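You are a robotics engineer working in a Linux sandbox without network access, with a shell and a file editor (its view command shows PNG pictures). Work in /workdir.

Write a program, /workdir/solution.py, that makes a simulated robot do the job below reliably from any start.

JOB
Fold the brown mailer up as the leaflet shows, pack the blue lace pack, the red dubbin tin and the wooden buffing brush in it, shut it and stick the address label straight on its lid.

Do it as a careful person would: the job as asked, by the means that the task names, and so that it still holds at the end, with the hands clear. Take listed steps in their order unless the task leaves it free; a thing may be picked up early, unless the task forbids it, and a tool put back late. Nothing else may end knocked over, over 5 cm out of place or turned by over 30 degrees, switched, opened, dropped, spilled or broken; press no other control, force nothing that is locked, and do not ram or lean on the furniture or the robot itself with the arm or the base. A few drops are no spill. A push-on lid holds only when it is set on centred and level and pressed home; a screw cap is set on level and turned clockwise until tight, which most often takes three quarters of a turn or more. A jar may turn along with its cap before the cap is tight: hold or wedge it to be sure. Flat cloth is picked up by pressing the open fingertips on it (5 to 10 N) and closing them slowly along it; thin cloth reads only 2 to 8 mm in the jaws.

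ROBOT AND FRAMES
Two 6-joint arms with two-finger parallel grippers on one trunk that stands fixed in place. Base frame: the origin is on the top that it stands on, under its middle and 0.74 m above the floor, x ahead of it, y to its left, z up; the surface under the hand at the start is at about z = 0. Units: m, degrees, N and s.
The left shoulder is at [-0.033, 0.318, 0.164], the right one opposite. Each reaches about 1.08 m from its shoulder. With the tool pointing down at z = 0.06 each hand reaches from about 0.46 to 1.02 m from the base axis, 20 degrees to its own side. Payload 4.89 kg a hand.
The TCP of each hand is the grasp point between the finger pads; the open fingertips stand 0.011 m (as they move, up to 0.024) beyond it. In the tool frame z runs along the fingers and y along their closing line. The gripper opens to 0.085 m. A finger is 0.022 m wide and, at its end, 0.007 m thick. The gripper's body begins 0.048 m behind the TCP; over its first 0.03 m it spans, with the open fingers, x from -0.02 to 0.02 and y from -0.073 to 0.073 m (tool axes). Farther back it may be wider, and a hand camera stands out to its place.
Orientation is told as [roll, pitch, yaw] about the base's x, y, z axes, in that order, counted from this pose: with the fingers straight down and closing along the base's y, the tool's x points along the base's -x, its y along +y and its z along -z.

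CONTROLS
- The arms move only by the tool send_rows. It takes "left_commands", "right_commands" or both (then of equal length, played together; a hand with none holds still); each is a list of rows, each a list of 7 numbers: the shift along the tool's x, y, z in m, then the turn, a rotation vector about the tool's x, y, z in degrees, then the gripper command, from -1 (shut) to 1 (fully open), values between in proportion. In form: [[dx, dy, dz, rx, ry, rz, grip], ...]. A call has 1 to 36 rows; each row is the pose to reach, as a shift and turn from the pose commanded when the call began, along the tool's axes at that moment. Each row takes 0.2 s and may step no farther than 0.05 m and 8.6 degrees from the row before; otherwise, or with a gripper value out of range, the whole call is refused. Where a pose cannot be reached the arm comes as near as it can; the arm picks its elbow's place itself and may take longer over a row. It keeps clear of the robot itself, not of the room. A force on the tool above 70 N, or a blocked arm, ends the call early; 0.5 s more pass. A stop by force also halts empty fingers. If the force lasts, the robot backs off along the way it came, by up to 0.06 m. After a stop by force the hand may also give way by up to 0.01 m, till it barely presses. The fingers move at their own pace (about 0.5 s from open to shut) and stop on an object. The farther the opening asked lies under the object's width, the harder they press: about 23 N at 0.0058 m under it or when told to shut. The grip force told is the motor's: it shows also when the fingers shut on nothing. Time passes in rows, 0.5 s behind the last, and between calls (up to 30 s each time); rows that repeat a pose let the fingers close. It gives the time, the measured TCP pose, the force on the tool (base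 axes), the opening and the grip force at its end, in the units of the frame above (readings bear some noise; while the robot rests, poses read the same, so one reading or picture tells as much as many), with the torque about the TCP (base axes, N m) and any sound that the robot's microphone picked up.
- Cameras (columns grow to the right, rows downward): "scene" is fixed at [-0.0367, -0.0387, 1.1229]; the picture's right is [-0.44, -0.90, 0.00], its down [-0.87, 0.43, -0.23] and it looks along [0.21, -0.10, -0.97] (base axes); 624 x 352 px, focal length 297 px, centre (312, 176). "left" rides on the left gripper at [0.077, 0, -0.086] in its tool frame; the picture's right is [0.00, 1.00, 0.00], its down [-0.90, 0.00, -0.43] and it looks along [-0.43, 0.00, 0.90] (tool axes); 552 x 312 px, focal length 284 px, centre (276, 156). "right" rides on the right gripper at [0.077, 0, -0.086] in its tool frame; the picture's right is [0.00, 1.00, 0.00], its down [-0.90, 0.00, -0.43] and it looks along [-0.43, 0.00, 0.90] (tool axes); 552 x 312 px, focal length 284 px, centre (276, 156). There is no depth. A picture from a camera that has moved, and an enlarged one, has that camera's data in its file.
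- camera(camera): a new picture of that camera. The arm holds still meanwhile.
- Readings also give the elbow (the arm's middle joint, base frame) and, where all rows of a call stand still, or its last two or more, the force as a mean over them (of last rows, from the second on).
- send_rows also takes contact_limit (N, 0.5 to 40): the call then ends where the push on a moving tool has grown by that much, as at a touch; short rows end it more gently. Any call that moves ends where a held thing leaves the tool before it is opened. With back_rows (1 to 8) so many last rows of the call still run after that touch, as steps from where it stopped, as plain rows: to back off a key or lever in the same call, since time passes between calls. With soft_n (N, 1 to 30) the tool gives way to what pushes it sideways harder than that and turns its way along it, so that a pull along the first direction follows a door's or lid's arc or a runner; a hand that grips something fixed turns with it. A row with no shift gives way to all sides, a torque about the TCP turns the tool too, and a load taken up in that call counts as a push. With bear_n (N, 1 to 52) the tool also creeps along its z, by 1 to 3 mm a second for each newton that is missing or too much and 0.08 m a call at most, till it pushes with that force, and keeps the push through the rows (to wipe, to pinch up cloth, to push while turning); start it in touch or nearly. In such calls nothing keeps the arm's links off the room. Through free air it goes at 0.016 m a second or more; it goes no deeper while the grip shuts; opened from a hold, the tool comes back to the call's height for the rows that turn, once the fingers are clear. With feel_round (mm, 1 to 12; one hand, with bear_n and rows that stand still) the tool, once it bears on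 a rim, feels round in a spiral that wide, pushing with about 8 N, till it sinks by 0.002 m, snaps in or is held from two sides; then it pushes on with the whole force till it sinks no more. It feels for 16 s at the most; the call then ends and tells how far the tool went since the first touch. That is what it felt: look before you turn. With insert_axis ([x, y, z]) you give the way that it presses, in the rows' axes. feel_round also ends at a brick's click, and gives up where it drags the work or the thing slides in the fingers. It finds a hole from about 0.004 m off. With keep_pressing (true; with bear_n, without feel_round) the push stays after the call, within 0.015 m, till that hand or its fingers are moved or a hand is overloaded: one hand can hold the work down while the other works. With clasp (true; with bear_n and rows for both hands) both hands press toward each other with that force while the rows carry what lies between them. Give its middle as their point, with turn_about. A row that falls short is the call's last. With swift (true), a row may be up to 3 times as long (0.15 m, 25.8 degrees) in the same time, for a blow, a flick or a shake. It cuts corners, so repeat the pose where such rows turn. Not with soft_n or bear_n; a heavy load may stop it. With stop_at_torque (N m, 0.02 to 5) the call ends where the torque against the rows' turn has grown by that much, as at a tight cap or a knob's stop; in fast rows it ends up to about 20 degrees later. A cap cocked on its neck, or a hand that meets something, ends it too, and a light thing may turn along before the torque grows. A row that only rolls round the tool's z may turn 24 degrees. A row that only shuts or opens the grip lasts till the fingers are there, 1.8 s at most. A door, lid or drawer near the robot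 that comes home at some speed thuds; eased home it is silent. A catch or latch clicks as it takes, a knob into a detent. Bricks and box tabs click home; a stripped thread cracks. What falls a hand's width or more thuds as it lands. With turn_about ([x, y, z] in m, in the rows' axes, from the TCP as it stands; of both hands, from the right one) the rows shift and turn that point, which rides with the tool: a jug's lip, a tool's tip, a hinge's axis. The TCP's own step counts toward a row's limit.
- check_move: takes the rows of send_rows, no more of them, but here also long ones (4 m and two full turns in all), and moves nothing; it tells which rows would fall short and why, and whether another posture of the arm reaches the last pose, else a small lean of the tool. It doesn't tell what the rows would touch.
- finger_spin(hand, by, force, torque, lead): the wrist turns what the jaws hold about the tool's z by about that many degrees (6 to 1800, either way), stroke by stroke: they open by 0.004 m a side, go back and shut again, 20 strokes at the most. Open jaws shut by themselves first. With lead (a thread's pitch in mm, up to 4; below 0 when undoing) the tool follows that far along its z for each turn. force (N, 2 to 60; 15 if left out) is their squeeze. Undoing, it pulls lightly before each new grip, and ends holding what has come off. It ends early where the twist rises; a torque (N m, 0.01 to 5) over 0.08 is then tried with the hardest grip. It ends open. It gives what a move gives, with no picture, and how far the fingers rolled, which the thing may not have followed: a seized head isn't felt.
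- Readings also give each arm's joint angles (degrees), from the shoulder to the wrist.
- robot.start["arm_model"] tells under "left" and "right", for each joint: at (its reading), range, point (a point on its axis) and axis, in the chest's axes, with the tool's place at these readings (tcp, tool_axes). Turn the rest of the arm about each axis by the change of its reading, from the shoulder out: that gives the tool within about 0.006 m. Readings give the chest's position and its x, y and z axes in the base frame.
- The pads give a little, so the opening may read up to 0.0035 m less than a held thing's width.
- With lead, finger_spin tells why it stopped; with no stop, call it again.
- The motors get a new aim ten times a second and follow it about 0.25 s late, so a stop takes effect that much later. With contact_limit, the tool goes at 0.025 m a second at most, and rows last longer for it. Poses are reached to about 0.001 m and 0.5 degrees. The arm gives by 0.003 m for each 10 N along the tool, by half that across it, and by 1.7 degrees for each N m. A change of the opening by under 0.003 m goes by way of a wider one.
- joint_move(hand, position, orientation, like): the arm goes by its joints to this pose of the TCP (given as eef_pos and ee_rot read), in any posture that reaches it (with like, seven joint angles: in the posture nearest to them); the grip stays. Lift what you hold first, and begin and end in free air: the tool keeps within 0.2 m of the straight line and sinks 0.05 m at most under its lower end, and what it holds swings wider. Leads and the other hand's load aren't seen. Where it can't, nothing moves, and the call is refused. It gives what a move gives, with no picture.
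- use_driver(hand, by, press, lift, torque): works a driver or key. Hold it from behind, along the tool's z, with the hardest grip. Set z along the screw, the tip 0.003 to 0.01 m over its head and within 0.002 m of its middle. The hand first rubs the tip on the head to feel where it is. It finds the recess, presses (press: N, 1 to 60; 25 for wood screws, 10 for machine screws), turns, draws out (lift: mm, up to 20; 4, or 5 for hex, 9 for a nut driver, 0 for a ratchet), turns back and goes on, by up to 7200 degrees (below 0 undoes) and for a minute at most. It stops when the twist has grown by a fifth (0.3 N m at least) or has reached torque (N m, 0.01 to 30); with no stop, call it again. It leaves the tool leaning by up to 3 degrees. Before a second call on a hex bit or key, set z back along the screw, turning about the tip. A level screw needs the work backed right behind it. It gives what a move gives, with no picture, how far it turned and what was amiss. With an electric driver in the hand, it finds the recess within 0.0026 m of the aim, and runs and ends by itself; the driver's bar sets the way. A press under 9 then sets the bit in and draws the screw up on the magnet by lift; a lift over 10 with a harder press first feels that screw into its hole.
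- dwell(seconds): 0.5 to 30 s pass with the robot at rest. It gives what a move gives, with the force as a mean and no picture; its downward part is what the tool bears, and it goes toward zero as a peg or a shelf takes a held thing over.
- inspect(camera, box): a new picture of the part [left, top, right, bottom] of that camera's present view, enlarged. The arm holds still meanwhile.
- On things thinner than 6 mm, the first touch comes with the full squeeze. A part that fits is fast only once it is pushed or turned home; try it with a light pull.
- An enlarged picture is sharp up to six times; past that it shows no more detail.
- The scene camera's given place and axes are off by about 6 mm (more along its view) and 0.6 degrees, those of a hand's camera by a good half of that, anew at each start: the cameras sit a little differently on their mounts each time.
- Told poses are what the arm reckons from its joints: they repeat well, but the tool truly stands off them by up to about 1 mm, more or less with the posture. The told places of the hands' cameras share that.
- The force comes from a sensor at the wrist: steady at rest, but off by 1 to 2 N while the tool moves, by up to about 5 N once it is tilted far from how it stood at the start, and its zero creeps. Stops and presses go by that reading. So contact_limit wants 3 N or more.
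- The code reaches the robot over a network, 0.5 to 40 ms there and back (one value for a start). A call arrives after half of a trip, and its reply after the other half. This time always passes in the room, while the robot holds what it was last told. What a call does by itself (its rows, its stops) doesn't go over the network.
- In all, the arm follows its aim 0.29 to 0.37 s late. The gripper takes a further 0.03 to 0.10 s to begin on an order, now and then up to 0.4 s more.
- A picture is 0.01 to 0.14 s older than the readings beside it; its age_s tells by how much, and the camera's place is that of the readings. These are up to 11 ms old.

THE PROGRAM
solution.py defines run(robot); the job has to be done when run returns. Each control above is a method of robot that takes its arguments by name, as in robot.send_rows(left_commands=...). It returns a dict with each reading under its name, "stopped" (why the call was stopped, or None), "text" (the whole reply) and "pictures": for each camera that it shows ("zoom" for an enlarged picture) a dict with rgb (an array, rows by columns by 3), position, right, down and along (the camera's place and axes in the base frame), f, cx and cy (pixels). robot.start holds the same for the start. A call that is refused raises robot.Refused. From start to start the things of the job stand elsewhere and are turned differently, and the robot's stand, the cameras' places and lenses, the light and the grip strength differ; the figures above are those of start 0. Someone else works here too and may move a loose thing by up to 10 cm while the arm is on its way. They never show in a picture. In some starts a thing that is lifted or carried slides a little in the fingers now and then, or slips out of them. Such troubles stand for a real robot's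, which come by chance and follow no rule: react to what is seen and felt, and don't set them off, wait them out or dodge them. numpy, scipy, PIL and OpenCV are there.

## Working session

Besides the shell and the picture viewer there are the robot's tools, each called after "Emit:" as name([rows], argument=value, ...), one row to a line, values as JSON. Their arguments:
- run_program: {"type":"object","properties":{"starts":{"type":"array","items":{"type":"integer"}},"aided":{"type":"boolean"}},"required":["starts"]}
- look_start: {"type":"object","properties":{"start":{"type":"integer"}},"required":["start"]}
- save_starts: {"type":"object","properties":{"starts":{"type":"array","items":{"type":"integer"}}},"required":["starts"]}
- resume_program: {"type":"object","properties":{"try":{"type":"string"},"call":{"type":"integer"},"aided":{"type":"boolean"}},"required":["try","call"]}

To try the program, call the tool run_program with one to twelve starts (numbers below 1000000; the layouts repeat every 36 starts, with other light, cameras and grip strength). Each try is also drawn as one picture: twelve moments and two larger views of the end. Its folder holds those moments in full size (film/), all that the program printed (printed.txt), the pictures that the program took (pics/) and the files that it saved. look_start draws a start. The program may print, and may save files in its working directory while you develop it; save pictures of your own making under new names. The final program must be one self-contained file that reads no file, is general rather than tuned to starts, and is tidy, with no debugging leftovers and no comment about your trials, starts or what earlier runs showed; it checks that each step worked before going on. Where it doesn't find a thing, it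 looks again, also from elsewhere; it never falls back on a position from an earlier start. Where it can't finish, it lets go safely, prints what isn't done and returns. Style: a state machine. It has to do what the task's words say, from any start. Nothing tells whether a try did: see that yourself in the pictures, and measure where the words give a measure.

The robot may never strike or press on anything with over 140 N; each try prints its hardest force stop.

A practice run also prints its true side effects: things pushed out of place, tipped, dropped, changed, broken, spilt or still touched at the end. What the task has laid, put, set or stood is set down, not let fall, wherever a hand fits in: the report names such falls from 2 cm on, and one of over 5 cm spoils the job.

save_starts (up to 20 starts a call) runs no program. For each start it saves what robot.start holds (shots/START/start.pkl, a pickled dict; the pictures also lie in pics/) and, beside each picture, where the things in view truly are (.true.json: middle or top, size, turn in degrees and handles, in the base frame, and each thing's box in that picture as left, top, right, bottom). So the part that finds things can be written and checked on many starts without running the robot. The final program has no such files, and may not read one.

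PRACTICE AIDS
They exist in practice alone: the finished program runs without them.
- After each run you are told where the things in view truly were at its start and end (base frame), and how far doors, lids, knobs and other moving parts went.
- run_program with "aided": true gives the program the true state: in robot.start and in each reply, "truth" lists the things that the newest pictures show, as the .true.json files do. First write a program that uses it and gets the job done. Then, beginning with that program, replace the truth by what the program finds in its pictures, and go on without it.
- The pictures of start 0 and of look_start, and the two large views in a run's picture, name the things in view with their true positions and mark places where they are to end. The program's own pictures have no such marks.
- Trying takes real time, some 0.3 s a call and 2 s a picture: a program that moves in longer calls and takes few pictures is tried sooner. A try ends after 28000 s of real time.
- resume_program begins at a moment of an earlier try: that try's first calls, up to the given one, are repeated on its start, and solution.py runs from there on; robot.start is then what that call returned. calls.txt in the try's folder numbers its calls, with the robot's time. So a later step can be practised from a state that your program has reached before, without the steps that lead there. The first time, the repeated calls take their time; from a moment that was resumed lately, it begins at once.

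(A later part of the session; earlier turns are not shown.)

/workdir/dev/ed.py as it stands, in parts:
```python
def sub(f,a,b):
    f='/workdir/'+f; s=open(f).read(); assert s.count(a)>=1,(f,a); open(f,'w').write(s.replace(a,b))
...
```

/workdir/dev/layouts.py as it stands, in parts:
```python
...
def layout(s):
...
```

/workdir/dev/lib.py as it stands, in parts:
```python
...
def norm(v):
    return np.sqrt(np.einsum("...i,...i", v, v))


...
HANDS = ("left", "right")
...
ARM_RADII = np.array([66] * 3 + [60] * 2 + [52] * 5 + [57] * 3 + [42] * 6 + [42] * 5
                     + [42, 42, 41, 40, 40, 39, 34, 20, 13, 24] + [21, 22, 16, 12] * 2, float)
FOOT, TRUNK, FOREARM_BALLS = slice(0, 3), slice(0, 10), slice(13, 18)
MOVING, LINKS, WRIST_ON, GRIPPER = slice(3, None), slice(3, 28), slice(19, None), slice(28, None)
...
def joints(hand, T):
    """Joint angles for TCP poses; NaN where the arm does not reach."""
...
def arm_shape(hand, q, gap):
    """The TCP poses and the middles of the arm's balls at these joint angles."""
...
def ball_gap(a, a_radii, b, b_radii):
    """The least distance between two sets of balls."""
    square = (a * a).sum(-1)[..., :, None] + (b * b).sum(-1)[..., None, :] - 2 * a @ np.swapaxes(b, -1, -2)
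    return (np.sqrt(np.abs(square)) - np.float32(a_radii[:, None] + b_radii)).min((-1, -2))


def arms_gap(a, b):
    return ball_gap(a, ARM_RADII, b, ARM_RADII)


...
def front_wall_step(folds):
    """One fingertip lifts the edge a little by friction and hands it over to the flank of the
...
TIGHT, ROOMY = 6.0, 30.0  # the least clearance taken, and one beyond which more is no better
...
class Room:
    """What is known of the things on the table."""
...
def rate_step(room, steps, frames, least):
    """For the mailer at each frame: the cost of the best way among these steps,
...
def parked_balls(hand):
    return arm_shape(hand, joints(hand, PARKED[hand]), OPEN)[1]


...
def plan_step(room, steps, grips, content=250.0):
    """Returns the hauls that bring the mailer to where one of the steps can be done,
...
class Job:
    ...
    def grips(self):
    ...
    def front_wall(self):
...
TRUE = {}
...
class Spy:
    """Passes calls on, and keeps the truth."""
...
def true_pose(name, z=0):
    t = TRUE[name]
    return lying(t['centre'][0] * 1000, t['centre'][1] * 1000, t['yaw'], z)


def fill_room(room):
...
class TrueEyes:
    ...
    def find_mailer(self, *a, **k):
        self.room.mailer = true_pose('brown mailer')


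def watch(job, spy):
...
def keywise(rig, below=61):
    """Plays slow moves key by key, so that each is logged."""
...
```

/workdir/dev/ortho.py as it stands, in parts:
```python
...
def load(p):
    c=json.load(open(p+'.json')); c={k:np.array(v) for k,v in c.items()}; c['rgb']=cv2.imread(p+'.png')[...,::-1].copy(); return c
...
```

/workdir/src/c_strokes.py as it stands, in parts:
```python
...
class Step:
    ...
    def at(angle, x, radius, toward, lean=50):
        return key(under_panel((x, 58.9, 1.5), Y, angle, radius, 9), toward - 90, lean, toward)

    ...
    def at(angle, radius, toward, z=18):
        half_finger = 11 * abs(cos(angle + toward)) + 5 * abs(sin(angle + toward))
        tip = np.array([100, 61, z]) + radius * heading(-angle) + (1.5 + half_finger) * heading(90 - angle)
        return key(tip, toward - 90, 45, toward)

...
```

```bash
cd /workdir && cat src/e_rig.py src/g_job.py dev/aid.py dev/build.sh dev/fake.py dev/layouts.py dev/ed.py dev/mont.py dev/ortho.py; tail -30 solution.py
```

```text
# --------------------------------------------------------------------------
# Moving the hands
# --------------------------------------------------------------------------

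GIVE = 0.3  # mm that the arm yields for each newton along the tool


class Rig:
    """The robot, moved through keys (pose, finger gap) in the base frame."""

    def __init__(self, robot, room):
        self.robot, self.room, self.reading = robot, room, robot.start
        self.aim = {hand: self.at(hand) for hand in HANDS}
        self.gap = {hand: min(self.opening(hand), OPEN) for hand in HANDS}
        self.heard = ""

    def at(self, hand):
        axes = Rotation.from_euler("xyz", self.reading[f"{hand}_ee_rot"], degrees=True).as_matrix() @ DOWN
        return pose(1000 * np.array(self.reading[f"{hand}_eef_pos"]), axes)

    def opening(self, hand):
        return 1000 * self.reading[f"{hand}_finger_gap"]

    def force(self, hand):
        return np.array(self.reading[f"{hand}_contact_force"])

    def balls(self, hand):
        return arm_shape(hand, joints(hand, self.aim[hand]), self.gap[hand])[1]

    def send(self, rows, **options):
        """Plays rows {hand: keys}. Returns whether an asked-for touch ended them."""
        for first in range(0, max(map(len, rows.values())), 36):
            commands = {}
            for hand, keys in rows.items():
                start, commands[f"{hand}_commands"] = self.aim[hand], []
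                for T, gap in keys[first:first + 36]:
                    if abs(gap - self.gap[hand]) > 3.2 or gap == 0:
                        self.gap[hand] = gap
                    row = (*(inv(start) @ T)[:3, 3] / 1000, *turn_between(start, T), 2 * self.gap[hand] / OPEN - 1)
                    commands[f"{hand}_commands"].append([float(value) for value in row])
                    self.aim[hand] = T
            self.reading = self.robot.send_rows(**commands, **options)
            self.heard += self.reading["text"]
            stopped = self.reading["stopped"] or next((name for name in self.reading if "out of reach" in name), None)
            if stopped:
                self.aim = {hand: self.at(hand) for hand in HANDS}
                if "as was asked" not in stopped:
                    raise Trouble(f"the arm stopped: {stopped}")
                return True
        return False

    def move(self, ways, speed=100.0, settle=0, **options):
        """Moves the hands together through their keys {hand: keys}, at up to speed mm/s."""
        rows = {hand: [(self.aim[hand], self.gap[hand])] for hand in ways}
        for keys in zip(*ways.values()):
            pairs = [(rows[hand][-1], end) for hand, end in zip(ways, keys)]
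            need = max(max(norm(B[:3, 3] - A[:3, 3]) / (0.2 * speed), norm(turn_between(A, B)) / 8.2)
                       for (A, _), (B, _) in pairs)
            count = max(1, int(np.ceil(need - 1e-6)))
            for hand, ((A, a), (B, b)) in zip(ways, pairs):
                rows[hand] += [(blend(A, B, u), a + u * (b - a)) for u in np.arange(1, count + 1) / count]
        return self.send({hand: keys[1:] + keys[-1:] * settle for hand, keys in rows.items()}, **options)

    def nudge(self, hand, shift, speed=30.0, **options):
        return self.move({hand: [(shifted(self.aim[hand], shift), self.gap[hand])]}, speed, **options)

    def fingers(self, hand, gap):
        self.move({hand: [(self.aim[hand], gap)]}, settle=1)

    def travel(self, hand, goal, gap, load=None):
        """Takes a hand through free air to a pose."""
        other, wider = self.balls(OTHER[hand]), max(gap, self.gap[hand])
        start, end = joints(hand, self.aim[hand]), joints(hand, goal)
        if np.isnan([start, end]).any():
            raise Trouble("a pose is out of reach")
        route = find_route(lambda q: self.room.travel_gap(hand, q, wider, other, load), start, end)
        poses = arm_shape(hand, route, gap)[0]
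        kept = [0]
        for k in range(1, len(poses) - 1):
            A, B = poses[kept[-1]], poses[k + 1]
            if norm(B[:3, 3] - A[:3, 3]) > 96 or norm(turn_between(A, B)) > 16.4 or \
                    np.abs(route[k + 1] - route[kept[-1]])[:5].max() > 14:
                kept.append(k)
        self.move({hand: [(poses[k], gap) for k in kept[1:]] + [(goal, gap)]}, 240)

    def park(self, hand):
        if not np.allclose(self.aim[hand], PARKED[hand], atol=0.01):
            self.travel(hand, PARKED[hand], self.gap[hand])

    def press(self, hand, on, force):
        """Presses the fingertips down with about this force on what is expected at the key `on`."""
        free = self.force(hand)[2]
        self.move({hand: [(shifted(on[0], -GIVE * force * Z), on[1])]}, 30, settle=1)
        for _ in range(3):
            missing = force - (self.force(hand)[2] - free)
            if abs(missing) < 1.5 + 0.15 * force:
                return
            self.nudge(hand, -GIVE * missing * Z, settle=1)
        raise Trouble("the fingers do not bear where they should")


# --------------------------------------------------------------------------
# The job
# --------------------------------------------------------------------------

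class Job:
    def __init__(self, robot):
        self.room = Room()
        self.rig = Rig(robot, self.room)
        self.eyes = Eyes(self.rig, self.room)

    def placed(self, keys):
        return [(self.room.mailer @ T, gap) for T, gap in keys]

    def play(self, hand, keys, speed=80.0, **options):
        return self.rig.move({hand: self.placed(keys)}, speed, **options)

    def arrive(self, hand, stroke, load=None):
        self.rig.travel(hand, *self.placed(stroke.legs["come"])[0], load)

    def take_hold(self, hand, stroke, force=25.0):
        self.arrive(hand, stroke)
        self.play(hand, stroke.legs["come"][1:])
        if "on" in stroke.legs:
            self.rig.press(hand, self.placed(stroke.legs["on"])[0], force)
        else:
            self.rig.fingers(hand, 0)

    def let_go(self, hand, stroke):
        if "on" not in stroke.legs:
            self.rig.fingers(hand, stroke.legs["leave"][0][1])
        self.play(hand, stroke.legs["leave"], 150)

    def grips(self):
        folds = self.room.folds
        strokes = []
        if "front wall" in folds:
            strokes += front_pinches((-60, 60))
        spots = [(222 * s, 0, 0) for side, s in SIDES.items() if f"{side} outer wall" not in folds]
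        spots += [(0, y, 90) for name, y in (("front wall", -95), ("back wall", 285)) if name not in folds]
        if "back wall" not in folds:
            spots.append((0, 97, 90))
        return strokes + [stroke for spot in spots for stroke in presses(*spot, above=45)]

    def drag(self, hand, stroke, frames):
        self.rig.park(OTHER[hand])
        self.take_hold(hand, stroke, 12)
        held = inv(frames[0]) @ self.rig.aim[hand]
        self.rig.move({hand: [(frame @ held, self.rig.gap[hand]) for frame in frames[1:]]}, 90)
        self.room.mailer = frames[-1] @ inv(frames[0]) @ self.room.mailer
        self.let_go(hand, stroke)

    def prepare(self, steps):
        """Brings the mailer to where one of the steps can be done; returns the way to do it."""
        for attempt in range(4):
            self.eyes.find_mailer()
            hauls, way = plan_step(self.room, steps, self.grips(), 1e9 if attempt else 250)
            if not hauls:
                return way
            for haul in hauls:
                self.drag(*haul)
        raise Trouble("the mailer does not come to where there is room")

    def front_wall(self):
        rig = self.rig
        hand, way = self.prepare([front_wall_step(self.room.folds)])
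        legs = way["work"].legs
        rig.park(hand)
        self.take_hold(OTHER[hand], way["hold"], 30)
        self.eyes.find_mailer()
        self.arrive(hand, way["work"])
        self.play(hand, legs["come"][1:])
        on = self.placed(legs["on"])[0]
        rig.press(hand, on, 5)
        level = (rig.at(hand)[2, 3] - on[0][2, 3]) * Z
        for name, speed in (("lift", 12), ("fold", 50), ("leave", 100)):
            rig.move({hand: [(shifted(T, level), gap) for T, gap in self.placed(legs[name])]}, speed)
        self.room.folds["front wall"] = 77
        rig.park(hand)
        self.let_go(OTHER[hand], way["hold"])

    def back_wall(self):
        rig = self.rig
        hand, way = self.prepare([back_wall_step(self.room.folds, s) for s in (1, -1)])
        legs, helper = way["work"].legs, OTHER[hand]
        rig.park(hand)
        self.take_hold(helper, way["tip"])
        self.arrive(hand, way["work"])
        self.play(helper, way["tip"].legs["tip"], 30)
        self.play(hand, legs["come"][1:] + legs["rest"])
        self.play(helper, way["tip"].legs["shut"], 30)
        self.let_go(helper, way["tip"])
        self.take_hold(helper, way["hold"])
        self.eyes.find_mailer()
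        self.play(hand, legs["fold"], 120)
        self.play(hand, legs["leave"], 150)
        self.room.folds["back wall"] = 77
        rig.park(hand)
        self.let_go(helper, way["hold"])

    def ear(self, side, end):
        rig = self.rig
        hand, way = self.prepare([ear_step(self.room.folds, side, end)])
        legs, helper = way["work"].legs, OTHER[hand]
        rig.park(hand)
        self.take_hold(helper, way["hold"])
        self.arrive(hand, way["work"])
        self.play(hand, legs["come"][1:] + legs["fold"], 60)
        self.play(hand, legs["leave"], 100)
        self.room.folds[f"{side} {end} ear"] = 90
        rig.park(hand)
        self.let_go(helper, way["hold"])

    def side(self, side):
        rig = self.rig
        hand, way = self.prepare([side_step(self.room.folds, side)])
        legs, helper = way["work"].legs, OTHER[hand]
        rig.park(hand)
        self.take_hold(helper, way["tip"])
        self.arrive(hand, way["work"])
        self.play(helper, way["tip"].legs["tip"], 30)
        self.play(hand, legs["come"][1:] + legs["rest"])
        self.play(helper, way["tip"].legs["shut"], 30)
        self.play(hand, legs["lift"])
        self.play(hand, legs["roll"], 40)
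        rig.fingers(hand, 0)
        self.let_go(hand, way["work"])
        self.room.folds.update({f"{side} {name}": 90 for name in ("outer wall", "wall top", "inner wall")})
        rig.park(hand)
        self.let_go(helper, way["tip"])


# ---- development only
import time
np.set_printoptions(precision=1, suppress=True, linewidth=200)
TRUE = {}
SHORT = lambda n: ''.join(w[0] for w in n.split())


class Spy:
    """Passes calls on, and keeps the truth."""
    def __init__(self, robot):
        self.robot, self.start, self.Refused, self.calls, self.log = robot, robot.start, robot.Refused, 0, None
        self.note(robot.start)

    def note(self, r):
        self.fresh = {t['name'].replace('brown mailer ', ''): t for t in (r.get('truth') or [])}
        TRUE.update(self.fresh)
        return r

    def __getattr__(self, name):
        def call(**kw):
            r = self.note(getattr(self.robot, name)(**kw)); self.calls += 1
            if self.log and name == 'send_rows': self.log(r, [h for h in HANDS if h + '_commands' in kw])
            return r
        return call


def true_pose(name, z=0):
    t = TRUE[name]
    return lying(t['centre'][0] * 1000, t['centre'][1] * 1000, t['yaw'], z)


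def fill_room(room):
    if 'label feeder' in TRUE:
        room.blocks['feeder'] = Box(true_pose('label feeder'), (-60, -52, 0), (60, 59, 75))
        room.blocks['label'] = Box(true_pose('label feeder'), (-50, -83, 68), (50, 9, 76))
    if 'mailer leaflet' in TRUE:
        room.blocks['leaflet'] = Box(true_pose('mailer leaflet') @ pose((0, -96, 0), rot(X, -25)), (-210, 0, -80), (210, 170, 297))
    if 'goods board' in TRUE:
        room.blocks['board'] = Box(true_pose('goods board'), (-70, -135, 0), (70, 135, 29))


class TrueEyes:
    def __init__(self, rig, room):
        self.rig, self.room = rig, room
        fill_room(room)

    def find_mailer(self, *a, **k):
        self.room.mailer = true_pose('brown mailer')


def watch(job, spy):
    last = {}
    def log(r, hands, tag=''):
        old, job.rig.reading = job.rig.reading, r
        M = job.room.mailer
        import sys
        f = sys._getframe(); names = []
        while f: names.append(f.f_code.co_name); f = f.f_back
        if 'travel' in names: hands = []
        s = ''
        for h in hands:
            tip = apply(inv(M) @ job.rig.at(h), (0, 0, finger_length(job.rig.opening(h))))
            s += ' %s%s F%s g%.0f' % (h[0], str(tip.round().astype(int).tolist()).replace(' ', ''), str((job.rig.force(h) @ M[:3, :3]).round().astype(int).tolist()).replace(' ', ''), job.rig.opening(h))
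        for n, t in sorted(spy.fresh.items()):
            if 'now' in t and abs(t['now'] - last.get(n, 0)) > 1.5:
                s += ' %s=%.0f' % (SHORT(n), t['now']); last[n] = t['now']
        if 'brown mailer' in spy.fresh:
            e = np.append(spot_of(inv(M) @ true_pose('brown mailer')), TRUE['brown mailer']['tilt'])
            if np.abs(e - last.get('M', 0)).max() > 1.2: s += ' dM%s' % str(e.round().astype(int).tolist()).replace(' ', ''); last['M'] = e
        for k in r:
            if 'sound' in k or 'hear' in k: s += ' SOUND %s %s' % (k, r[k])
        if s: print('#%d t%.0f%s' % (spy.calls, r['clock'], s))
        job.rig.reading = old
    spy.log = log


def keywise(rig, below=61):
    """Plays slow moves key by key, so that each is logged."""
    move = rig.move
    def each(ways, speed=100.0, **kw):
        if speed >= below or not rig.keywise: return move(ways, speed, **kw)
        for keys in zip(*ways.values()):
            if move({h: [k] for h, k in zip(ways, keys)}, speed, **kw): return True
    rig.move, rig.keywise = each, True
#!/bin/bash
# build.sh            -> clean solution.py ; build.sh - < test.py -> with dev aids and the test's run()
cd /workdir; cat src/*.py dev/aid.py > dev/lib.py
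if [ $# -eq 0 ]; then cat src/*.py > solution.py; else cat dev/lib.py "$@" > solution.py; fi
import sys,pickle,time
import lib
from lib import *
from layouts import layout
class Fake:
    Refused=ValueError
    def __init__(s,n): s.start=pickle.load(open('/workdir/shots/%d/start.pkl'%n,'rb')); s.t=0
class FRig(Rig):
    def at(s,h): return s.aim[h] if hasattr(s,'aim') else Rig.at(s,h)
    def send(s,rows,**o):
        s.robot.t+=0.5+0.2*max(map(len,rows.values()))
        for h,k in rows.items(): s.aim[h],s.gap[h]=k[-1]
    def press(s,h,on,f): s.move({h:[on]})
    def force(s,h): s.f=getattr(s,'f',0)+2; return -s.f*s.room.mailer[:3,1]
class FEyes(TrueEyes):
    def find_mailer(s,*a,**k):
        if s.room.mailer is None: TrueEyes.find_mailer(s)
lib.Rig,lib.Eyes=FRig,FEyes
def one(n):
    T,edge=layout(n); TRUE.clear(); TRUE.update(T); R=Fake(n); j=Job(R); j.room.table=edge; out='%d:'%n; t0=time.time()
    drag=j.drag
    def d(h,s,f):
        nonlocal out; drag(h,s,f); out+=' %s>%s'%(h[0],str(spot_of(j.room.mailer).round().astype(int).tolist()).replace(' ',''))
    j.drag=d
    for name,*a in STEPS:
        try: getattr(j,name)(*a); out+=' '+name[0].upper()
        except Trouble as e: out+=' FAIL %s %s %s'%(name,a,e); break
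    return out+' sim %.0f cpu %.0f'%(R.t,time.time()-t0)
STEPS=[('front_wall',),('back_wall',)]+[x for s in SIDES for x in (('ear',s,'front'),('ear',s,'back'),('side',s))]
if __name__=='__main__':
    from multiprocessing import Pool
    for o in Pool(2).imap(one,[int(a) for a in sys.argv[1:]] or range(36)): print(o,flush=True)
import json,glob
# (feeder, leaflet, board) read off the pictures where the saved truth lacks them; table edges
FEED={4:(75,175,-100),8:(86,-151,88),10:(140,165,-82),13:(140,130,-95),14:(150,-90,100),18:(110,175,-70),19:(110,165,-65),21:(160,200,-85),22:(140,165,-92),24:(125,60,-92),25:(125,175,-70),28:(130,185,-80),30:(115,200,-118),32:(85,-150,92),34:(130,215,-65),35:(110,-150,85)}
BOARD={11:(190,190,15),18:(330,-640,-40)}
EDGE={1:395,2:420,3:385,5:385,7:410,8:350,9:410,11:400,12:400,14:400,15:390,16:385,17:385,20:390,29:430,31:390,32:395,33:380,35:380}
def layout(s):
    T={}
    for f in glob.glob('/workdir/shots/%d/pics/*.true.json'%s):
        for v in json.load(open(f)).values():
            if isinstance(v,list):
                for t in v: T[t['name'].replace('brown mailer ','')]=t
    def put(n,v): T.setdefault(n,dict(centre=[v[0]/1000,v[1]/1000,0],yaw=v[2]))
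    if s in FEED: put('label feeder',FEED[s])
    if s in BOARD: put('goods board',BOARD[s])
    if s in EDGE: put('mailer leaflet',(EDGE[s]-670,-250 if s==11 else 300,90))
    return T,([EDGE[s]-790,EDGE[s]] if s in EDGE else [-100,660])
def sub(f,a,b):
    f='/workdir/'+f; s=open(f).read(); assert s.count(a)>=1,(f,a); open(f,'w').write(s.replace(a,b))
def swap(f,start,end,new):
    f='/workdir/'+f; s=open(f).read(); i=s.index(start); j=s.index(end,i+1) if end else len(s); open(f,'w').write(s[:i]+new+s[j:])
import sys,cv2,numpy as np
n=int(sys.argv[1]); w=int(sys.argv[2]); a=[cv2.imread(f) for f in sys.argv[3:]]; h=w*312//552
a=[cv2.resize(x,(w,h),interpolation=cv2.INTER_AREA if x.shape[1]>w else cv2.INTER_CUBIC) for x in a]
for x,f in zip(a,sys.argv[3:]): cv2.putText(x,'/'.join(f.split('/')[1::2])[:-4],(3,12),0,0.4,(0,0,255))
a+=[a[0]*0]*(-len(a)%n)
cv2.imwrite('/workdir/pics/m.png',np.vstack([np.hstack(a[i:i+n]) for i in range(0,len(a),n)]))
import sys; sys.path.insert(0,'/workdir/dev')
from kin import *
import cv2, json
def load(p):
    c=json.load(open(p+'.json')); c={k:np.array(v) for k,v in c.items()}; c['rgb']=cv2.imread(p+'.png')[...,::-1].copy(); return c
def project(cam, pts):
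    d = np.asarray(pts) - cam['position']
    z = d @ cam['along']
    return np.stack([cam['cx'] + cam['f'] * (d @ cam['right']) / z, cam['cy'] + cam['f'] * (d @ cam['down']) / z],-1)
def ortho(cams,M,x0,x1,y0,y1,res,z,grid=20):
    xs=np.arange(x0,x1,res); ys=np.arange(y1,y0,-res)
    G=np.stack(np.broadcast_arrays(xs[None],ys[:,None],z),-1)/1000
    P=apply(M,G); out=np.zeros(G.shape,np.uint8)
    for c in cams:
        uv=project(c,P).astype(np.float32)-0.5; h,w=c['rgb'].shape[:2]
        m=(uv[...,0]>=-1.5)&(uv[...,0]<=w+.5)&(uv[...,1]>=-1.5)&(uv[...,1]<=h+.5)
        out[m]=cv2.remap(c['rgb'],uv[...,0],uv[...,1],cv2.INTER_CUBIC,borderMode=cv2.BORDER_REPLICATE)[m]
    out=out[...,::-1].copy()
    for x in range(int(np.ceil(x0/grid))*grid,int(x1),grid):
        u=int(round((x-x0)/res)); cv2.putText(out,str(x),(u-10,10),0,0.3,(255,0,0))
        for y in range(int(np.ceil(y0/grid))*grid,int(y1),grid):
            v=int(round((y1-y)/res)); cv2.circle(out,(u,v),1,(255,0,0),-1)
    for y in range(int(np.ceil(y0/grid))*grid,int(y1),grid): cv2.putText(out,str(y),(0,int(round((y1-y)/res))+3),0,0.3,(255,0,0))
    return out
        for n, t in sorted(spy.fresh.items()):
            if 'now' in t and abs(t['now'] - last.get(n, 0)) > 1.5:
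                s += ' %s=%.0f' % (SHORT(n), t['now']); last[n] = t['now']
        if 'brown mailer' in spy.fresh:
            e = np.append(spot_of(inv(M) @ true_pose('brown mailer')), TRUE['brown mailer']['tilt'])
            if np.abs(e - last.get('M', 0)).max() > 1.2: s += ' dM%s' % str(e.round().astype(int).tolist()).replace(' ', ''); last['M'] = e
        for k in r:
            if 'sound' in k or 'hear' in k: s += ' SOUND %s %s' % (k, r[k])
        if s: print('#%d t%.0f%s' % (spy.calls, r['clock'], s))
        job.rig.reading = old
    spy.log = log


def keywise(rig, below=61):
    """Plays slow moves key by key, so that each is logged."""
    move = rig.move
    def each(ways, speed=100.0, **kw):
        if speed >= below or not rig.keywise: return move(ways, speed, **kw)
        for keys in zip(*ways.values()):
            if move({h: [k] for h, k in zip(ways, keys)}, speed, **kw): return True
    rig.move, rig.keywise = each, True
Eyes=TrueEyes
def run(robot):
    spy=Spy(robot); TRUE.setdefault('mailer leaflet',dict(centre=[-0.275,0.3],yaw=90))
    j=Job(spy); j.room.table=[-395,395]; j.eyes.find_mailer(); watch(j,spy); keywise(j.rig)
    j.front_wall(); print('FRONT'); j.rig.keywise=False
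    if TRUE['front wall']['now']<60: return
    j.back_wall(); print('BACK')
    if TRUE['back wall']['now']<60: return
    j.ear('right','front'); j.ear('right','back'); print('EARS'); j.rig.keywise=True; j.side('right')
```

```bash
cd /workdir && cat runs/023_start1/printed.txt | tail -40; tail -8 runs/023_start1/calls.txt | cut -c1-400; ls runs/023_start1 runs/023_start1/*/
```

```text
#3 t15 r[0,-95,11] F[1,0,0] g85
#4 t17 r[1,-95,3] F[-1,1,8] g86
#5 t18 r[1,-95,3] F[-1,1,8] g86
#6 t19 r[1,-95,3] F[0,2,11] g86
#7 t20 r[1,-94,3] F[1,0,11] g86
#8 t21 r[0,-95,45] F[0,0,-1] g85 dM[20,-4,-12,0]
#9 t26 dM[0,0,0,0]
Traceback (most recent call last):
  File "solution.py", line 1063, in run
    j.front_wall(); print('FRONT'); j.rig.keywise=False
    ~~~~~~~~~~~~^^
  File "solution.py", line 911, in front_wall
    self.take_hold(OTHER[hand], way["hold"], 30)
    ~~~~~~~~~~~~~~^^^^^^^^^^^^^^^^^^^^^^^^^^^^^^
  File "solution.py", line 864, in take_hold
    self.arrive(hand, stroke)
    ~~~~~~~~~~~^^^^^^^^^^^^^^
  File "solution.py", line 861, in arrive
    self.rig.travel(hand, *self.placed(stroke.legs["come"])[0], load)
    ~~~~~~~~~~~~~~~^^^^^^^^^^^^^^^^^^^^^^^^^^^^^^^^^^^^^^^^^^^^^^^^^^
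  File "solution.py", line 826, in travel
    self.move({hand: [(poses[k], gap) for k in kept[1:]] + [(goal, gap)]}, 240)
    ~~~~~~~~~^^^^^^^^^^^^^^^^^^^^^^^^^^^^^^^^^^^^^^^^^^^^^^^^^^^^^^^^^^^^^^^^^^
  File "solution.py", line 1055, in each
    if speed >= below or not rig.keywise: return move(ways, speed, **kw)
                                                 ~~~~^^^^^^^^^^^^^^^^^^^
  File "solution.py", line 804, in move
    return self.send({hand: keys[1:] + keys[-1:] * settle for hand, keys in rows.items()}, **options)
           ~~~~~~~~~^^^^^^^^^^^^^^^^^^^^^^^^^^^^^^^^^^^^^^^^^^^^^^^^^^^^^^^^^^^^^^^^^^^^^^^^^^^^^^^^^
  File "solution.py", line 790, in send
    raise Trouble(f"the arm stopped: {stopped}")
<run_path>.Trouble: the arm stopped: right hand out of reach, approached as far as the arm can
2 14.2 s send_rows
3 15.4 s send_rows
4 16.7 s send_rows
5 17.7 s send_rows
6 18.8 s send_rows
7 19.8 s send_rows
8 21.0 s send_rows
9 26.3 s send_rows
runs/023_start1:
calls.txt
film
film.png
pics
printed.txt
solution.py

runs/023_start1/film/:
00_0s.png
01_0s.png
02_9s.png
03_9s.png
04_14s.png
05_14s.png
06_20s.png
07_20s.png
08_26s.png
09_26s.png
10_26s.png
11_26s.png

runs/023_start1/pics/:
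000_left.json
000_left.png
000_right.json
000_right.png
000_scene.json
000_scene.png
```

View /workdir/start0/pics/000_scene.png

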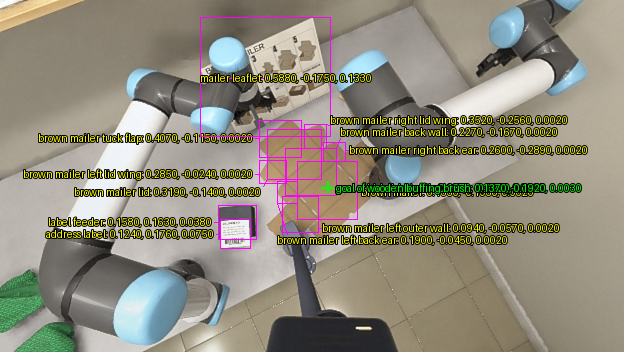

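View /workdir/runs/023_start1/film.png

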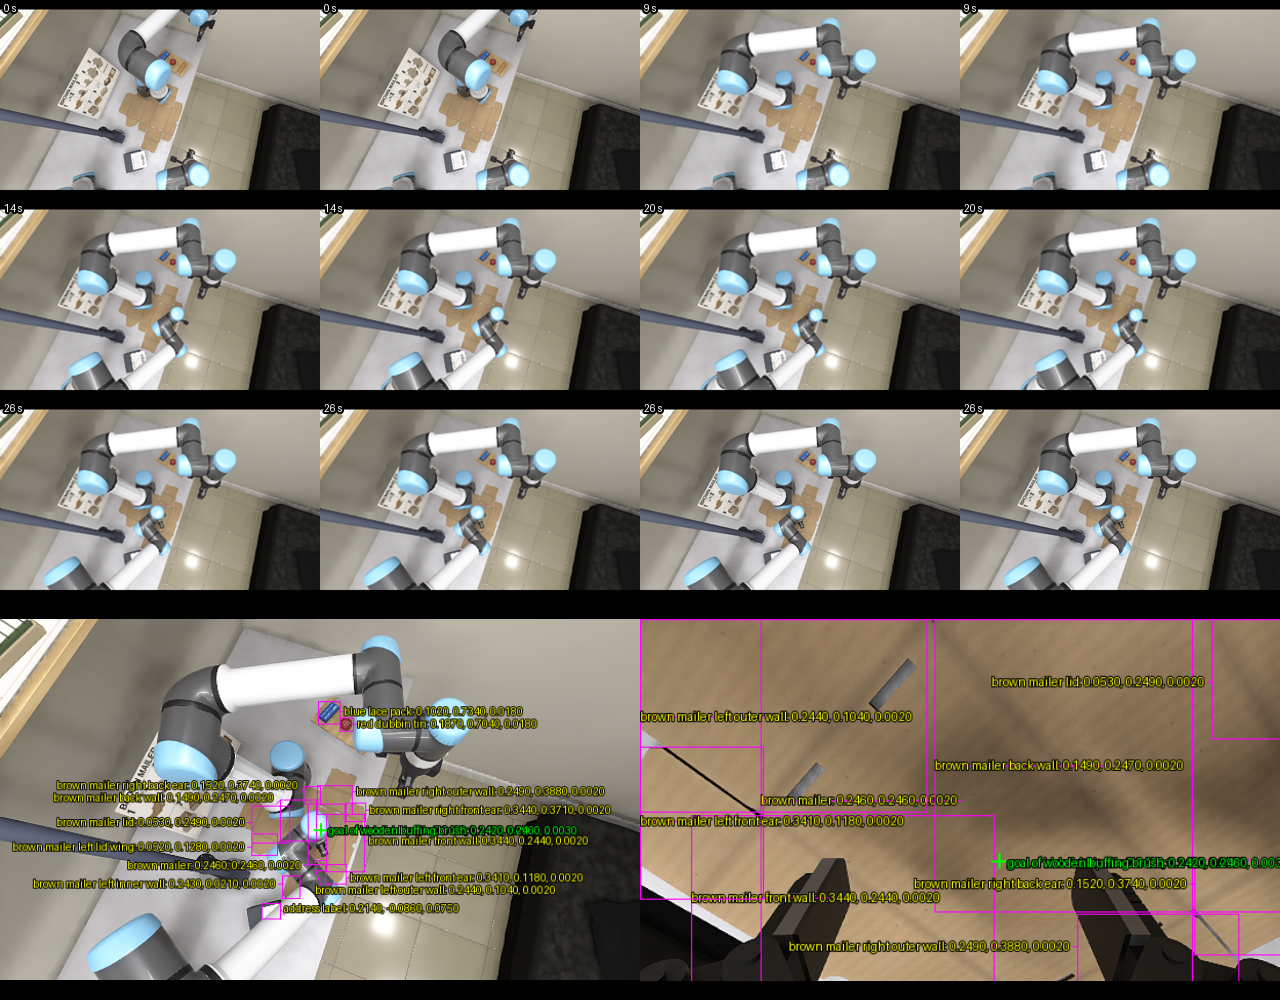

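```bash
cd /workdir && dev/build.sh - <<'EOF'
Eyes=TrueEyes
def run(robot):
    spy=Spy(robot); TRUE.setdefault('mailer leaflet',dict(centre=[-0.275,0.3],yaw=90))
    j=Job(spy); j.room.table=[-395,395]; j.eyes.find_mailer(); watch(j,spy); keywise(j.rig)
    print(robot.start['right_joint angles'], joints('right', j.rig.at('right')))
    send=j.rig.send
    def s2(rows,**o):
        try: return send(rows,**o)
        except Trouble:
            for h,k in rows.items(): print(np.array([joints(h,T) for T,g in k]).round().astype(int).tolist())
            print(j.rig.reading['text']); raise
    j.rig.send=s2
    prep=j.prepare
    j.prepare=lambda steps: plan_step(j.room,steps,j.grips(),1e9)[1]
    j.front_wall(); print('FRONT')
EOF
```

```text
(no output)
```

Emit:
resume_program(try="023_start1", call=8, aided=true)

```text
start 1: the program crashed; ended at 27 s after 2 calls; force stops 0; side effects: none; picture: runs/024_start1/film.png
truly, at the start (base frame, m): brown mailer middle [0.246, 0.246, 0.002], turned 89.0 degrees; blue lace pack middle [0.102, 0.734, 0.018], turned -110.0 degrees; brown mailer inside top [0.242, 0.246, 0.003], turned 89.0 degrees; red dubbin tin middle [0.187, 0.704, 0.018], turned -114.0 degrees; wooden buffing brush middle [0.275, 0.684, 0.019], turned -103.0 degrees; address label middle [0.214, -0.086, 0.075], turned 124.0 degrees; brown mailer left front ear middle [0.34, 0.118, 0.002], turned to -0.0 degrees (shut 90.0, open 0.0); brown mailer left inner wall middle [0.242, 0.021, 0.002], turned to 0.0 degrees (shut 90.0, open 0.0); goods board middle [0.188, 0.709, 0.005], turned -106.0 degrees; brown mailer left wall top middle [0.243, 0.062, 0.002], turned to 0.0 degrees (shut 90.0, open 0.0); brown mailer left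 outer wall middle [0.244, 0.104, 0.002], turned to -0.0 degrees (shut 90.0, open 0.0); brown mailer front wall middle [0.344, 0.244, 0.002], turned to 0.0 degrees (shut 90.0, open 0.0); label feeder middle [0.184, -0.106, 0.038], turned 124.0 degrees; brown mailer left back ear middle [0.148, 0.121, 0.002], turned to 0.0 degrees (shut 90.0, open 0.0); brown mailer right front ear middle [0.345, 0.371, 0.002], turned to -0.0 degrees (shut 90.0, open 0.0); brown mailer right inner wall middle [0.25, 0.471, 0.002], turned to 0.0 degrees (shut 90.0, open 0.0)
truly, at the end (base frame, m): brown mailer middle [0.246, 0.246, 0.002], turned 89.0 degrees; blue lace pack middle [0.102, 0.734, 0.018], turned -110.0 degrees; brown mailer inside top [0.242, 0.246, 0.003], turned 89.0 degrees; red dubbin tin middle [0.187, 0.704, 0.018], turned -114.0 degrees; wooden buffing brush middle [0.275, 0.684, 0.019], turned -103.0 degrees; address label middle [0.214, -0.086, 0.075], turned 124.0 degrees; brown mailer back wall middle [0.149, 0.247, 0.002], turned to -0.0 degrees (shut 90.0, open 0.0); brown mailer front wall middle [0.344, 0.244, 0.002], turned to 0.0 degrees (shut 90.0, open 0.0); brown mailer left outer wall middle [0.244, 0.104, 0.002], turned to 0.0 degrees (shut 90.0, open 0.0); brown mailer left front ear middle [0.341, 0.118, 0.002], turned to 0.0 degrees (shut 90.0, open 0.0); brown mailer right outer wall middle [0.249, 0.388, 0.002], turned to 0.0 degrees (shut 90.0, open 0.0); brown mailer right back ear middle [0.152, 0.374, 0.002], turned to 0.0 degrees (shut 90.0, open 0.0); brown mailer right front ear middle [0.344, 0.371, 0.002], turned to 0.0 degrees (shut 90.0, open 0.0); brown mailer lid middle [0.053, 0.249, 0.002], turned to 0.0 degrees (shut 90.0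, open 0.0); brown mailer left inner wall middle [0.243, 0.021, 0.002], turned to -0.0 degrees (shut 90.0, open 0.0); brown mailer left lid wing middle [0.052, 0.128, 0.002], turned to 0.0 degrees (shut 90.0, open 0.0)
truly, parts that move: brown mailer left front ear turns from 90 (shut) to 0 (open) degrees: -0 at the start, -0 to -0 on the way, 0 at the end; brown mailer left inner wall turns from 90 (shut) to 0 (open) degrees: 0 at the start, 0 to 0 on the way, -0 at the end; brown mailer left wall top turns from 90 (shut) to 0 (open) degrees: 0 at the start, 0 to 0 on the way, -0 at the end; brown mailer left outer wall turns from 90 (shut) to 0 (open) degrees: -0 at the start, -0 to -0 on the way, 0 at the end; brown mailer front wall turns from 90 (shut) to 0 (open) degrees: 0 at the start, 0 to 0 on the way, 0 at the end; brown mailer left back ear turns from 90 (shut) to 0 (open) degrees: 0 at the start, 0 to 0 on the way, 0 at the end; brown mailer right front ear turns from 90 (shut) to 0 (open) degrees: -0 at the start, -0 to -0 on the way, 0 at the end; brown mailer right inner wall turns from 90 (shut) to 0 (open) degrees: 0 at the start, 0 to 0 on the way, 0 at the end
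 -0.1, 0.3]
left_wrist_torque: [0.01, -0.01, 0.0]
left_finger_gap: 0.0853
left_grip_force: 0.0
left_joint angles: [-19.9, -21.5, 0.0, 101.6, 80.0, 90.0, -20.0]
left_elbow: [-0.084, 0.3601, 0.5592]
right_eef_pos: [0.2387, 0.2141, 0.0563]
right_ee_rot: [0.1, 0.1, 43.2]
right_contact_force: [0.3, 0.0, -0.3]
right_wrist_torque: [0.01, 0.03, 0.01]
right_finger_gap: 0.0853
right_grip_force: 0.0
right_joint angles: [62.5, 32.0, 0.0, 93.3, 125.1, 89.8, 19.3]
right_elbow: [0.158, -0.2171, 0.525]
right hand out of reach, approached as far as the arm can: row 23 (row 23: the arm would meet the other arm; short by 0.003 m and 5.0 degrees)
right joints allow a turn about the tool's z of: [30.0, -190.0]
chest position: [-0.0001, 0.0001, 0.1639]
chest axes: [[1.0, 0.0, 0.0], [0.0, 1.0, 0.0], [0.0, 0.0, 1.0]]
Traceback (most recent call last):
  File "solution.py", line 1073, in run
    j.front_wall(); print('FRONT')
    ~~~~~~~~~~~~^^
  File "solution.py", line 911, in front_wall
    self.take_hold(OTHER[hand], way["hold"], 30)
    ~~~~~~~~~~~~~~^^^^^^^^^^^^^^^^^^^^^^^^^^^^^^
  File "solution.py", line 864, in take_hold
    self.arrive(hand, stroke)
    ~~~~~~~~~~~^^^^^^^^^^^^^^
  File "solution.py", line 861, in arrive
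    self.rig.travel(hand, *self.placed(stroke.legs["come"])[0], load)
    ~~~~~~~~~~~~~~~^^^^^^^^^^^^^^^^^^^^^^^^^^^^^^^^^^^^^^^^^^^^^^^^^^
  File "solution.py", line 826, in travel
    self.move({hand: [(poses[k], gap) for k in kept[1:]] + [(goal, gap)]}, 240)
    ~~~~~~~~~^^^^^^^^^^^^^^^^^^^^^^^^^^^^^^^^^^^^^^^^^^^^^^^^^^^^^^^^^^^^^^^^^^
  File "solution.py", line 1055, in each
    if speed >= below or not rig.keywise: return move(ways, speed, **kw)
                                                 ~~~~^^^^^^^^^^^^^^^^^^^
  File "solution.py", line 804, in move
    return self.send({hand: keys[1:] + keys[-1:] * settle for hand, keys in rows.items()}, **options)
           ~~~~~~~~~^^^^^^^^^^^^^^^^^^^^^^^^^^^^^^^^^^^^^^^^^^^^^^^^^^^^^^^^^^^^^^^^^^^^^^^^^^^^^^^^^
  File "solution.py", line 1066, in s2
    try: return send(rows,**o)
                ~~~~^^^^^^^^^^
  File "solution.py", line 790, in send
    raise Trouble(f"the arm stopped: {stopped}")
<run_path>.Trouble: the arm stopped: right hand out of reach, approached as far as the arm can
```

```bash
cd /workdir && head -12 runs/024_start1/printed.txt | cut -c1-1500; cat dev/col.py; cd dev; python3 -c "
from lib import *
a=arm_shape('right',np.array([62.5,32,93.3,125.1,89.8,19.3]),85.)[1]; b=parked_balls('left')
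D=norm(a[:,None]-b[None])-ARM_RADII[:,None]-ARM_RADII[None]
i,j=np.unravel_index(D.argmin(),D.shape); print(i,j,D.min(),a[i],b[j])
"
```

```text
[56.5, 39.2, 0.0, 80.9, 120.1, 90.1, -134.5] [  56.5   39.1   81.   120.2   89.9 -134.5]
[[57, 39, 82, 120, 90, -128], [57, 38, 82, 121, 90, -121], [57, 38, 83, 121, 90, -114], [58, 38, 83, 121, 90, -107], [58, 38, 84, 121, 90, -100], [58, 37, 84, 122, 90, -93], [58, 37, 85, 122, 90, -86], [59, 37, 85, 122, 90, -79], [59, 36, 86, 122, 90, -72], [59, 36, 87, 123, 90, -66], [60, 36, 87, 123, 90, -59], [60, 35, 88, 123, 90, -52], [60, 35, 88, 123, 90, -45], [60, 35, 89, 123, 90, -38], [61, 34, 89, 124, 90, -31], [61, 34, 90, 124, 90, -24], [61, 34, 90, 124, 90, -17], [61, 33, 91, 124, 90, -10], [62, 33, 91, 125, 90, -4], [62, 33, 92, 125, 90, 3], [62, 32, 93, 125, 90, 10], [63, 32, 93, 125, 90, 17], [63, 32, 94, 125, 90, 24], [63, 31, 94, 126, 90, 31], [63, 31, 95, 126, 90, 38], [64, 31, 95, 126, 90, 45], [64, 30, 96, 126, 90, 52], [64, 30, 96, 127, 90, 59], [64, 30, 97, 127, 90, 65]]
clock: 27.2
left_eef_pos: [0.4158, 0.4064, 0.3845]
left_ee_rot: [0.0, 0.1, 0.0]
left_contact_force: [-0.1, -0.1, 0.3]
left_wrist_torque: [0.01, -0.01, 0.0]
left_finger_gap: 0.0853
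left_grip_force: 0.0
left_joint angles: [-19.9, -21.5, 0.0, 101.6, 80.0, 90.0, -20.0]
left_elbow: [-0.084, 0.3601, 0.5592]
right_eef_pos: [0.2387, 0.2141, 0.0563]
from kin import *
def frames(hand,q):
    """points of the arm"""
    R1=rot(Z,q[0]); y=R1@Y
    u=R1@rot(Y,q[1])@Z; f=R1@rot(Y,q[1]+q[2])@Z; R4=R1@rot(Y,q[1]+q[2]-q[3]); R6=R4@rot(X,q[4]-90)@DOWN@rot(Z,q[5])
    sh=BASE+0.138*y; el=sh+L1*u-0.131*y; w1=el+L2*f; w2=w1+0.127*y; v=R4@X; w3=w2+0.1*v; a=R6@Z; tcp=w3+L6*a; tx,ty=R6@X,R6@Y
    C={'base':(BASE-0.164*Z,BASE+0.02*Z,0.06),
       'sh':(sh-0.1*y,sh+0.02*y,0.06),'up':(sh,sh+0.4*u,0.05),'el':(el+0.02*y,el+0.14*y,0.055),'fore':(el+0.01*f,el+0.39*f,0.038),
       'w1':(w1-0.02*y,w1+0.12*y,0.04),'w2':(w2-0.01*v,w2+0.11*v,0.04),'w3':(w3-0.02*a,w3+0.06*a,0.04),
       'body':(w3+0.06*a,tcp-0.09*a,0.038),'cam':(tcp+0.081*tx-0.094*a,tcp+0.081*tx-0.0941*a,0.016),'box':(tcp-0.042*tx-0.085*a,tcp-0.042*tx-0.1*a,0.018),
       }
    return C,tcp,R6
def caps(hand,q,grip):
    C,tcp,R=frames(hand,q); a,ty=R@Z,R@Y
    for s in (1,-1):
        if grip>0: C['kn%d'%s]=(tcp+s*0.058*ty-0.078*a,tcp+s*0.055*ty-0.03*a,0.019); C['fi%d'%s]=(tcp+s*0.049*ty-0.03*a,tcp+s*0.047*ty+0.002*a,0.011)
        else: C['kn%d'%s]=(tcp+s*0.045*ty-0.058*a,tcp+s*0.012*ty-0.018*a,0.019); C['fi%d'%s]=(tcp+s*0.004*ty-0.02*a,tcp+s*0.002*ty+0.015*a,0.011)
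    A=np.array([c[0] for c in C.values()]);B=np.array([c[1] for c in C.values()]);r=np.array([c[2] for c in C.values()])
    if hand=='left': A=A@MIRROR;B=B@MIRROR
    return list(C),A,B,r
def segd(A,B,C,D):
    u=(B-A)[:,None];v=(D-C)[None];w=A[:,None]-C[None]
    a=(u*u).sum(-1);b=(u*v).sum(-1);c=(v*v).sum(-1);d=(u*w).sum(-1);e=(v*w).sum(-1)
    s=np.clip((b*e-c*d)/np.maximum(a*c-b*b,1e-14),0,1);t=np.clip((b*s+e)/c,0,1);s=np.clip((b*t-d)/a,0,1)
    return np.linalg.norm(w+s[...,None]*u-t[...,None]*v,axis=-1)
if __name__=='__main__':
    import pickle,re,collections
    import sys; D=pickle.load(open('probe2.pkl','rb')) if len(sys.argv)>1 else pickle.load(open('probe.pkl','rb'))[:300]
    hit=collections.defaultdict(list);free=collections.defaultdict(lambda:1e9)
    for P,g,t in D:
        m=re.findall(r'(left|right) hand would fall short: [^(]*\(row (\d+): ([^;]*); short by ([\d.]+)',t)
        k=min([int(x[1]) for x in m])-1 if m else 36
        def dist(i):
            c={h:caps(h,ik(h,P[h][i]),g) for h in HANDS}; N=c['left'][0]; out={}
            d=segd(*c['left'][1:3],*c['right'][1:3])-c['left'][3][:,None]-c['right'][3][None]
            for a in range(len(N)):
                for b in range(len(N)):
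                    key=('other',)+tuple(sorted((N[a][:4].rstrip('-1') if N[a][0]!='w' else N[a],N[b][:4].rstrip('-1') if N[b][0]!='w' else N[b]))); out[key]=min(out.get(key,9),d[a,b])
            for h in HANDS:
                _,A,B,r=c[h]; d=segd(A,B,A,B)-r[:,None]-r[None]
                dp=segd(A,B,np.zeros((1,3)),np.array([[0,0,1.]]))[:,0]-r
                for b in range(len(N)):
                    nb=N[b] if N[b][0]=='w' else N[b].rstrip('-1')
                    for a in range(5):
                        if b>=5 and (a<4 or b>=7): key=('body',N[a],nb); out[key]=min(out.get(key,9),d[a,b])
                    key=('body','pole',nb); out[key]=min(out.get(key,9),dp[b]-0.02)
            return out
        for i in range(max(0,k-6),k,1):
            for key,v in dist(i).items(): free[key]=min(free[key],v)
        if m:
            kind='other' if 'other' in [x for x in m if int(x[1])==k+1][0][2] else 'body'
            o=dist(k); key=min((x for x in o if x[0]==kind),key=o.get); hit[key].append(round(o[key]*1000))
    for key in sorted(free):
        if key in hit or free[key]<0.012: print(*key,'free',round(free[key]*1000),'hit n',len(hit[key]),sorted(hit[key])[::-1][:7])
34 4 20.939743041992188 [202.9 252.1 121.3] [113.  274.4 164. ]
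```

```bash
cd /workdir/dev && cat > cal.py <<'EOF'
from lib import *
import pickle,re,collections
names=['foot']*3+['sh']*2+['up']*5+['el']*3+['fore']*6+['w1']*3+['w2']*2+['w3']*4+['body']*3+['cam','cam2','box']+['kn','kn2','fi','tip']*2
hit=collections.defaultdict(list); free=collections.defaultdict(lambda:1e9)
for f,n in (('probe2.pkl',9999),('probe.pkl',300)):
  for P,g,t in pickle.load(open(f,'rb'))[:n]:
    m=re.findall(r'(left|right) hand would fall short: [^(]*\(row (\d+): ([^;]*); short by ([\d.]+)',t)
    k=min([int(x[1]) for x in m])-1 if m else 36
    def dist(i):
        B={}
        for h in HANDS:
            T=np.array(P[h][i]).copy(); T[:3,3]*=1000
            B[h]=arm_shape(h,joints(h,T),85. if g>0 else 0.)[1]
        return norm(B['left'][:,None]-B['right'][None])-ARM_RADII[:,None]-ARM_RADII[None]
    for i in range(max(0,k-3),k):
        D=dist(i)
        if np.isnan(D).any(): continue
        for a,b in zip(*np.nonzero(D<25)):
            key=tuple(sorted((names[a],names[b])))+(g>0,); free[key]=min(free[key],D[a,b])
    if m and 'other' in [x for x in m if int(x[1])==k+1][0][2]:
        D=dist(k)
        if np.isnan(D).any(): continue
        a,b=np.unravel_index(D.argmin(),D.shape); hit[tuple(sorted((names[a],names[b])))+(g>0,)].append(round(D.min()))
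for key in sorted(hit):
    if max(hit[key])>-3: print(*key,'free',round(free[key]),'hit n',len(hit[key]),sorted(hit[key])[::-1][:7])
EOF
python3 cal.py
```

```text
body tip True free -37 hit n 2 [-2, -28]
box kn2 True free -36 hit n 6 [4, -5, -9, -17, -31, -34]
box w2 True free 6 hit n 1 [-2]
box w3 True free -32 hit n 11 [-2, -10, -10, -11, -12, -13, -13]
el w3 True free 21 hit n 2 [18, 14]
fi kn True free -26 hit n 2 [2, -23]
fore w3 True free 0 hit n 2 [12, -7]
kn w3 True free -39 hit n 14 [0, -2, -2, -4, -4, -4, -6]
sh w3 True free 6 hit n 2 [9, -3]
up w3 True free 3 hit n 4 [14, 4, -7, -9]
w2 w3 True free -8 hit n 54 [7, 4, 3, 2, 2, 0, 0]
w3 w3 True free -10 hit n 48 [1, -1, -2, -2, -2, -2, -3]
```

```bash
cd /workdir && python3 - <<'EOF'
import sys; sys.path.insert(0,'dev')
from ed import *
sub('src/a_geom.py','''    return ball_gap(a, ARM_RADII, b, ARM_RADII)
''','''    """How far two arms are from where the robot would stop them."""
    return ball_gap(a, ARM_RADII + ARM_BERTH, b, ARM_RADII + ARM_BERTH)
''')
sub('src/a_geom.py','''FOOT, TRUNK,''','''ARM_BERTH = np.array([18] * 13 + [6] * 6 + [0] * 23)
FOOT, TRUNK,''')
EOF
dev/build.sh - <<'EOF'
Eyes=TrueEyes
def run(robot):
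    spy=Spy(robot); TRUE.setdefault('mailer leaflet',dict(centre=[-0.275,0.3],yaw=90))
    j=Job(spy); j.room.table=[-395,395]; j.eyes.find_mailer(); watch(j,spy); keywise(j.rig)
    j.prepare=lambda steps: plan_step(j.room,steps,j.grips(),1e9)[1]
    j.front_wall(); print('FRONT')
EOF
cd dev; python3 -c "
from lib import *
from layouts import layout
T,e=layout(1); TRUE.update(T); r=Room(); fill_room(r); r.table=e; r.mailer=true_pose('brown mailer')
c,w=rate_step(r,[front_wall_step({})],r.mailer[None],TIGHT); print(c,w[0][0],[ (k,v.legs['come'][0][0].round(2)) for k,v in w[0][1].items()])
"
```

```text
[359.4] left [('work', array([[  -0.1,    1. ,   -0. ,   56.7],
       [   1. ,    0.1,   -0. , -157.9],
       [   0. ,   -0. ,   -1. ,   66.4],
       [   0. ,    0. ,    0. ,    1. ]])), ('hold', array([[  0. ,  -1. ,   0. , -45. ],
       [ -1. ,  -0. ,   0. ,  36. ],
       [  0. ,   0. ,  -1. ,  55.5],
       [  0. ,   0. ,   0. ,   1. ]]))]
```

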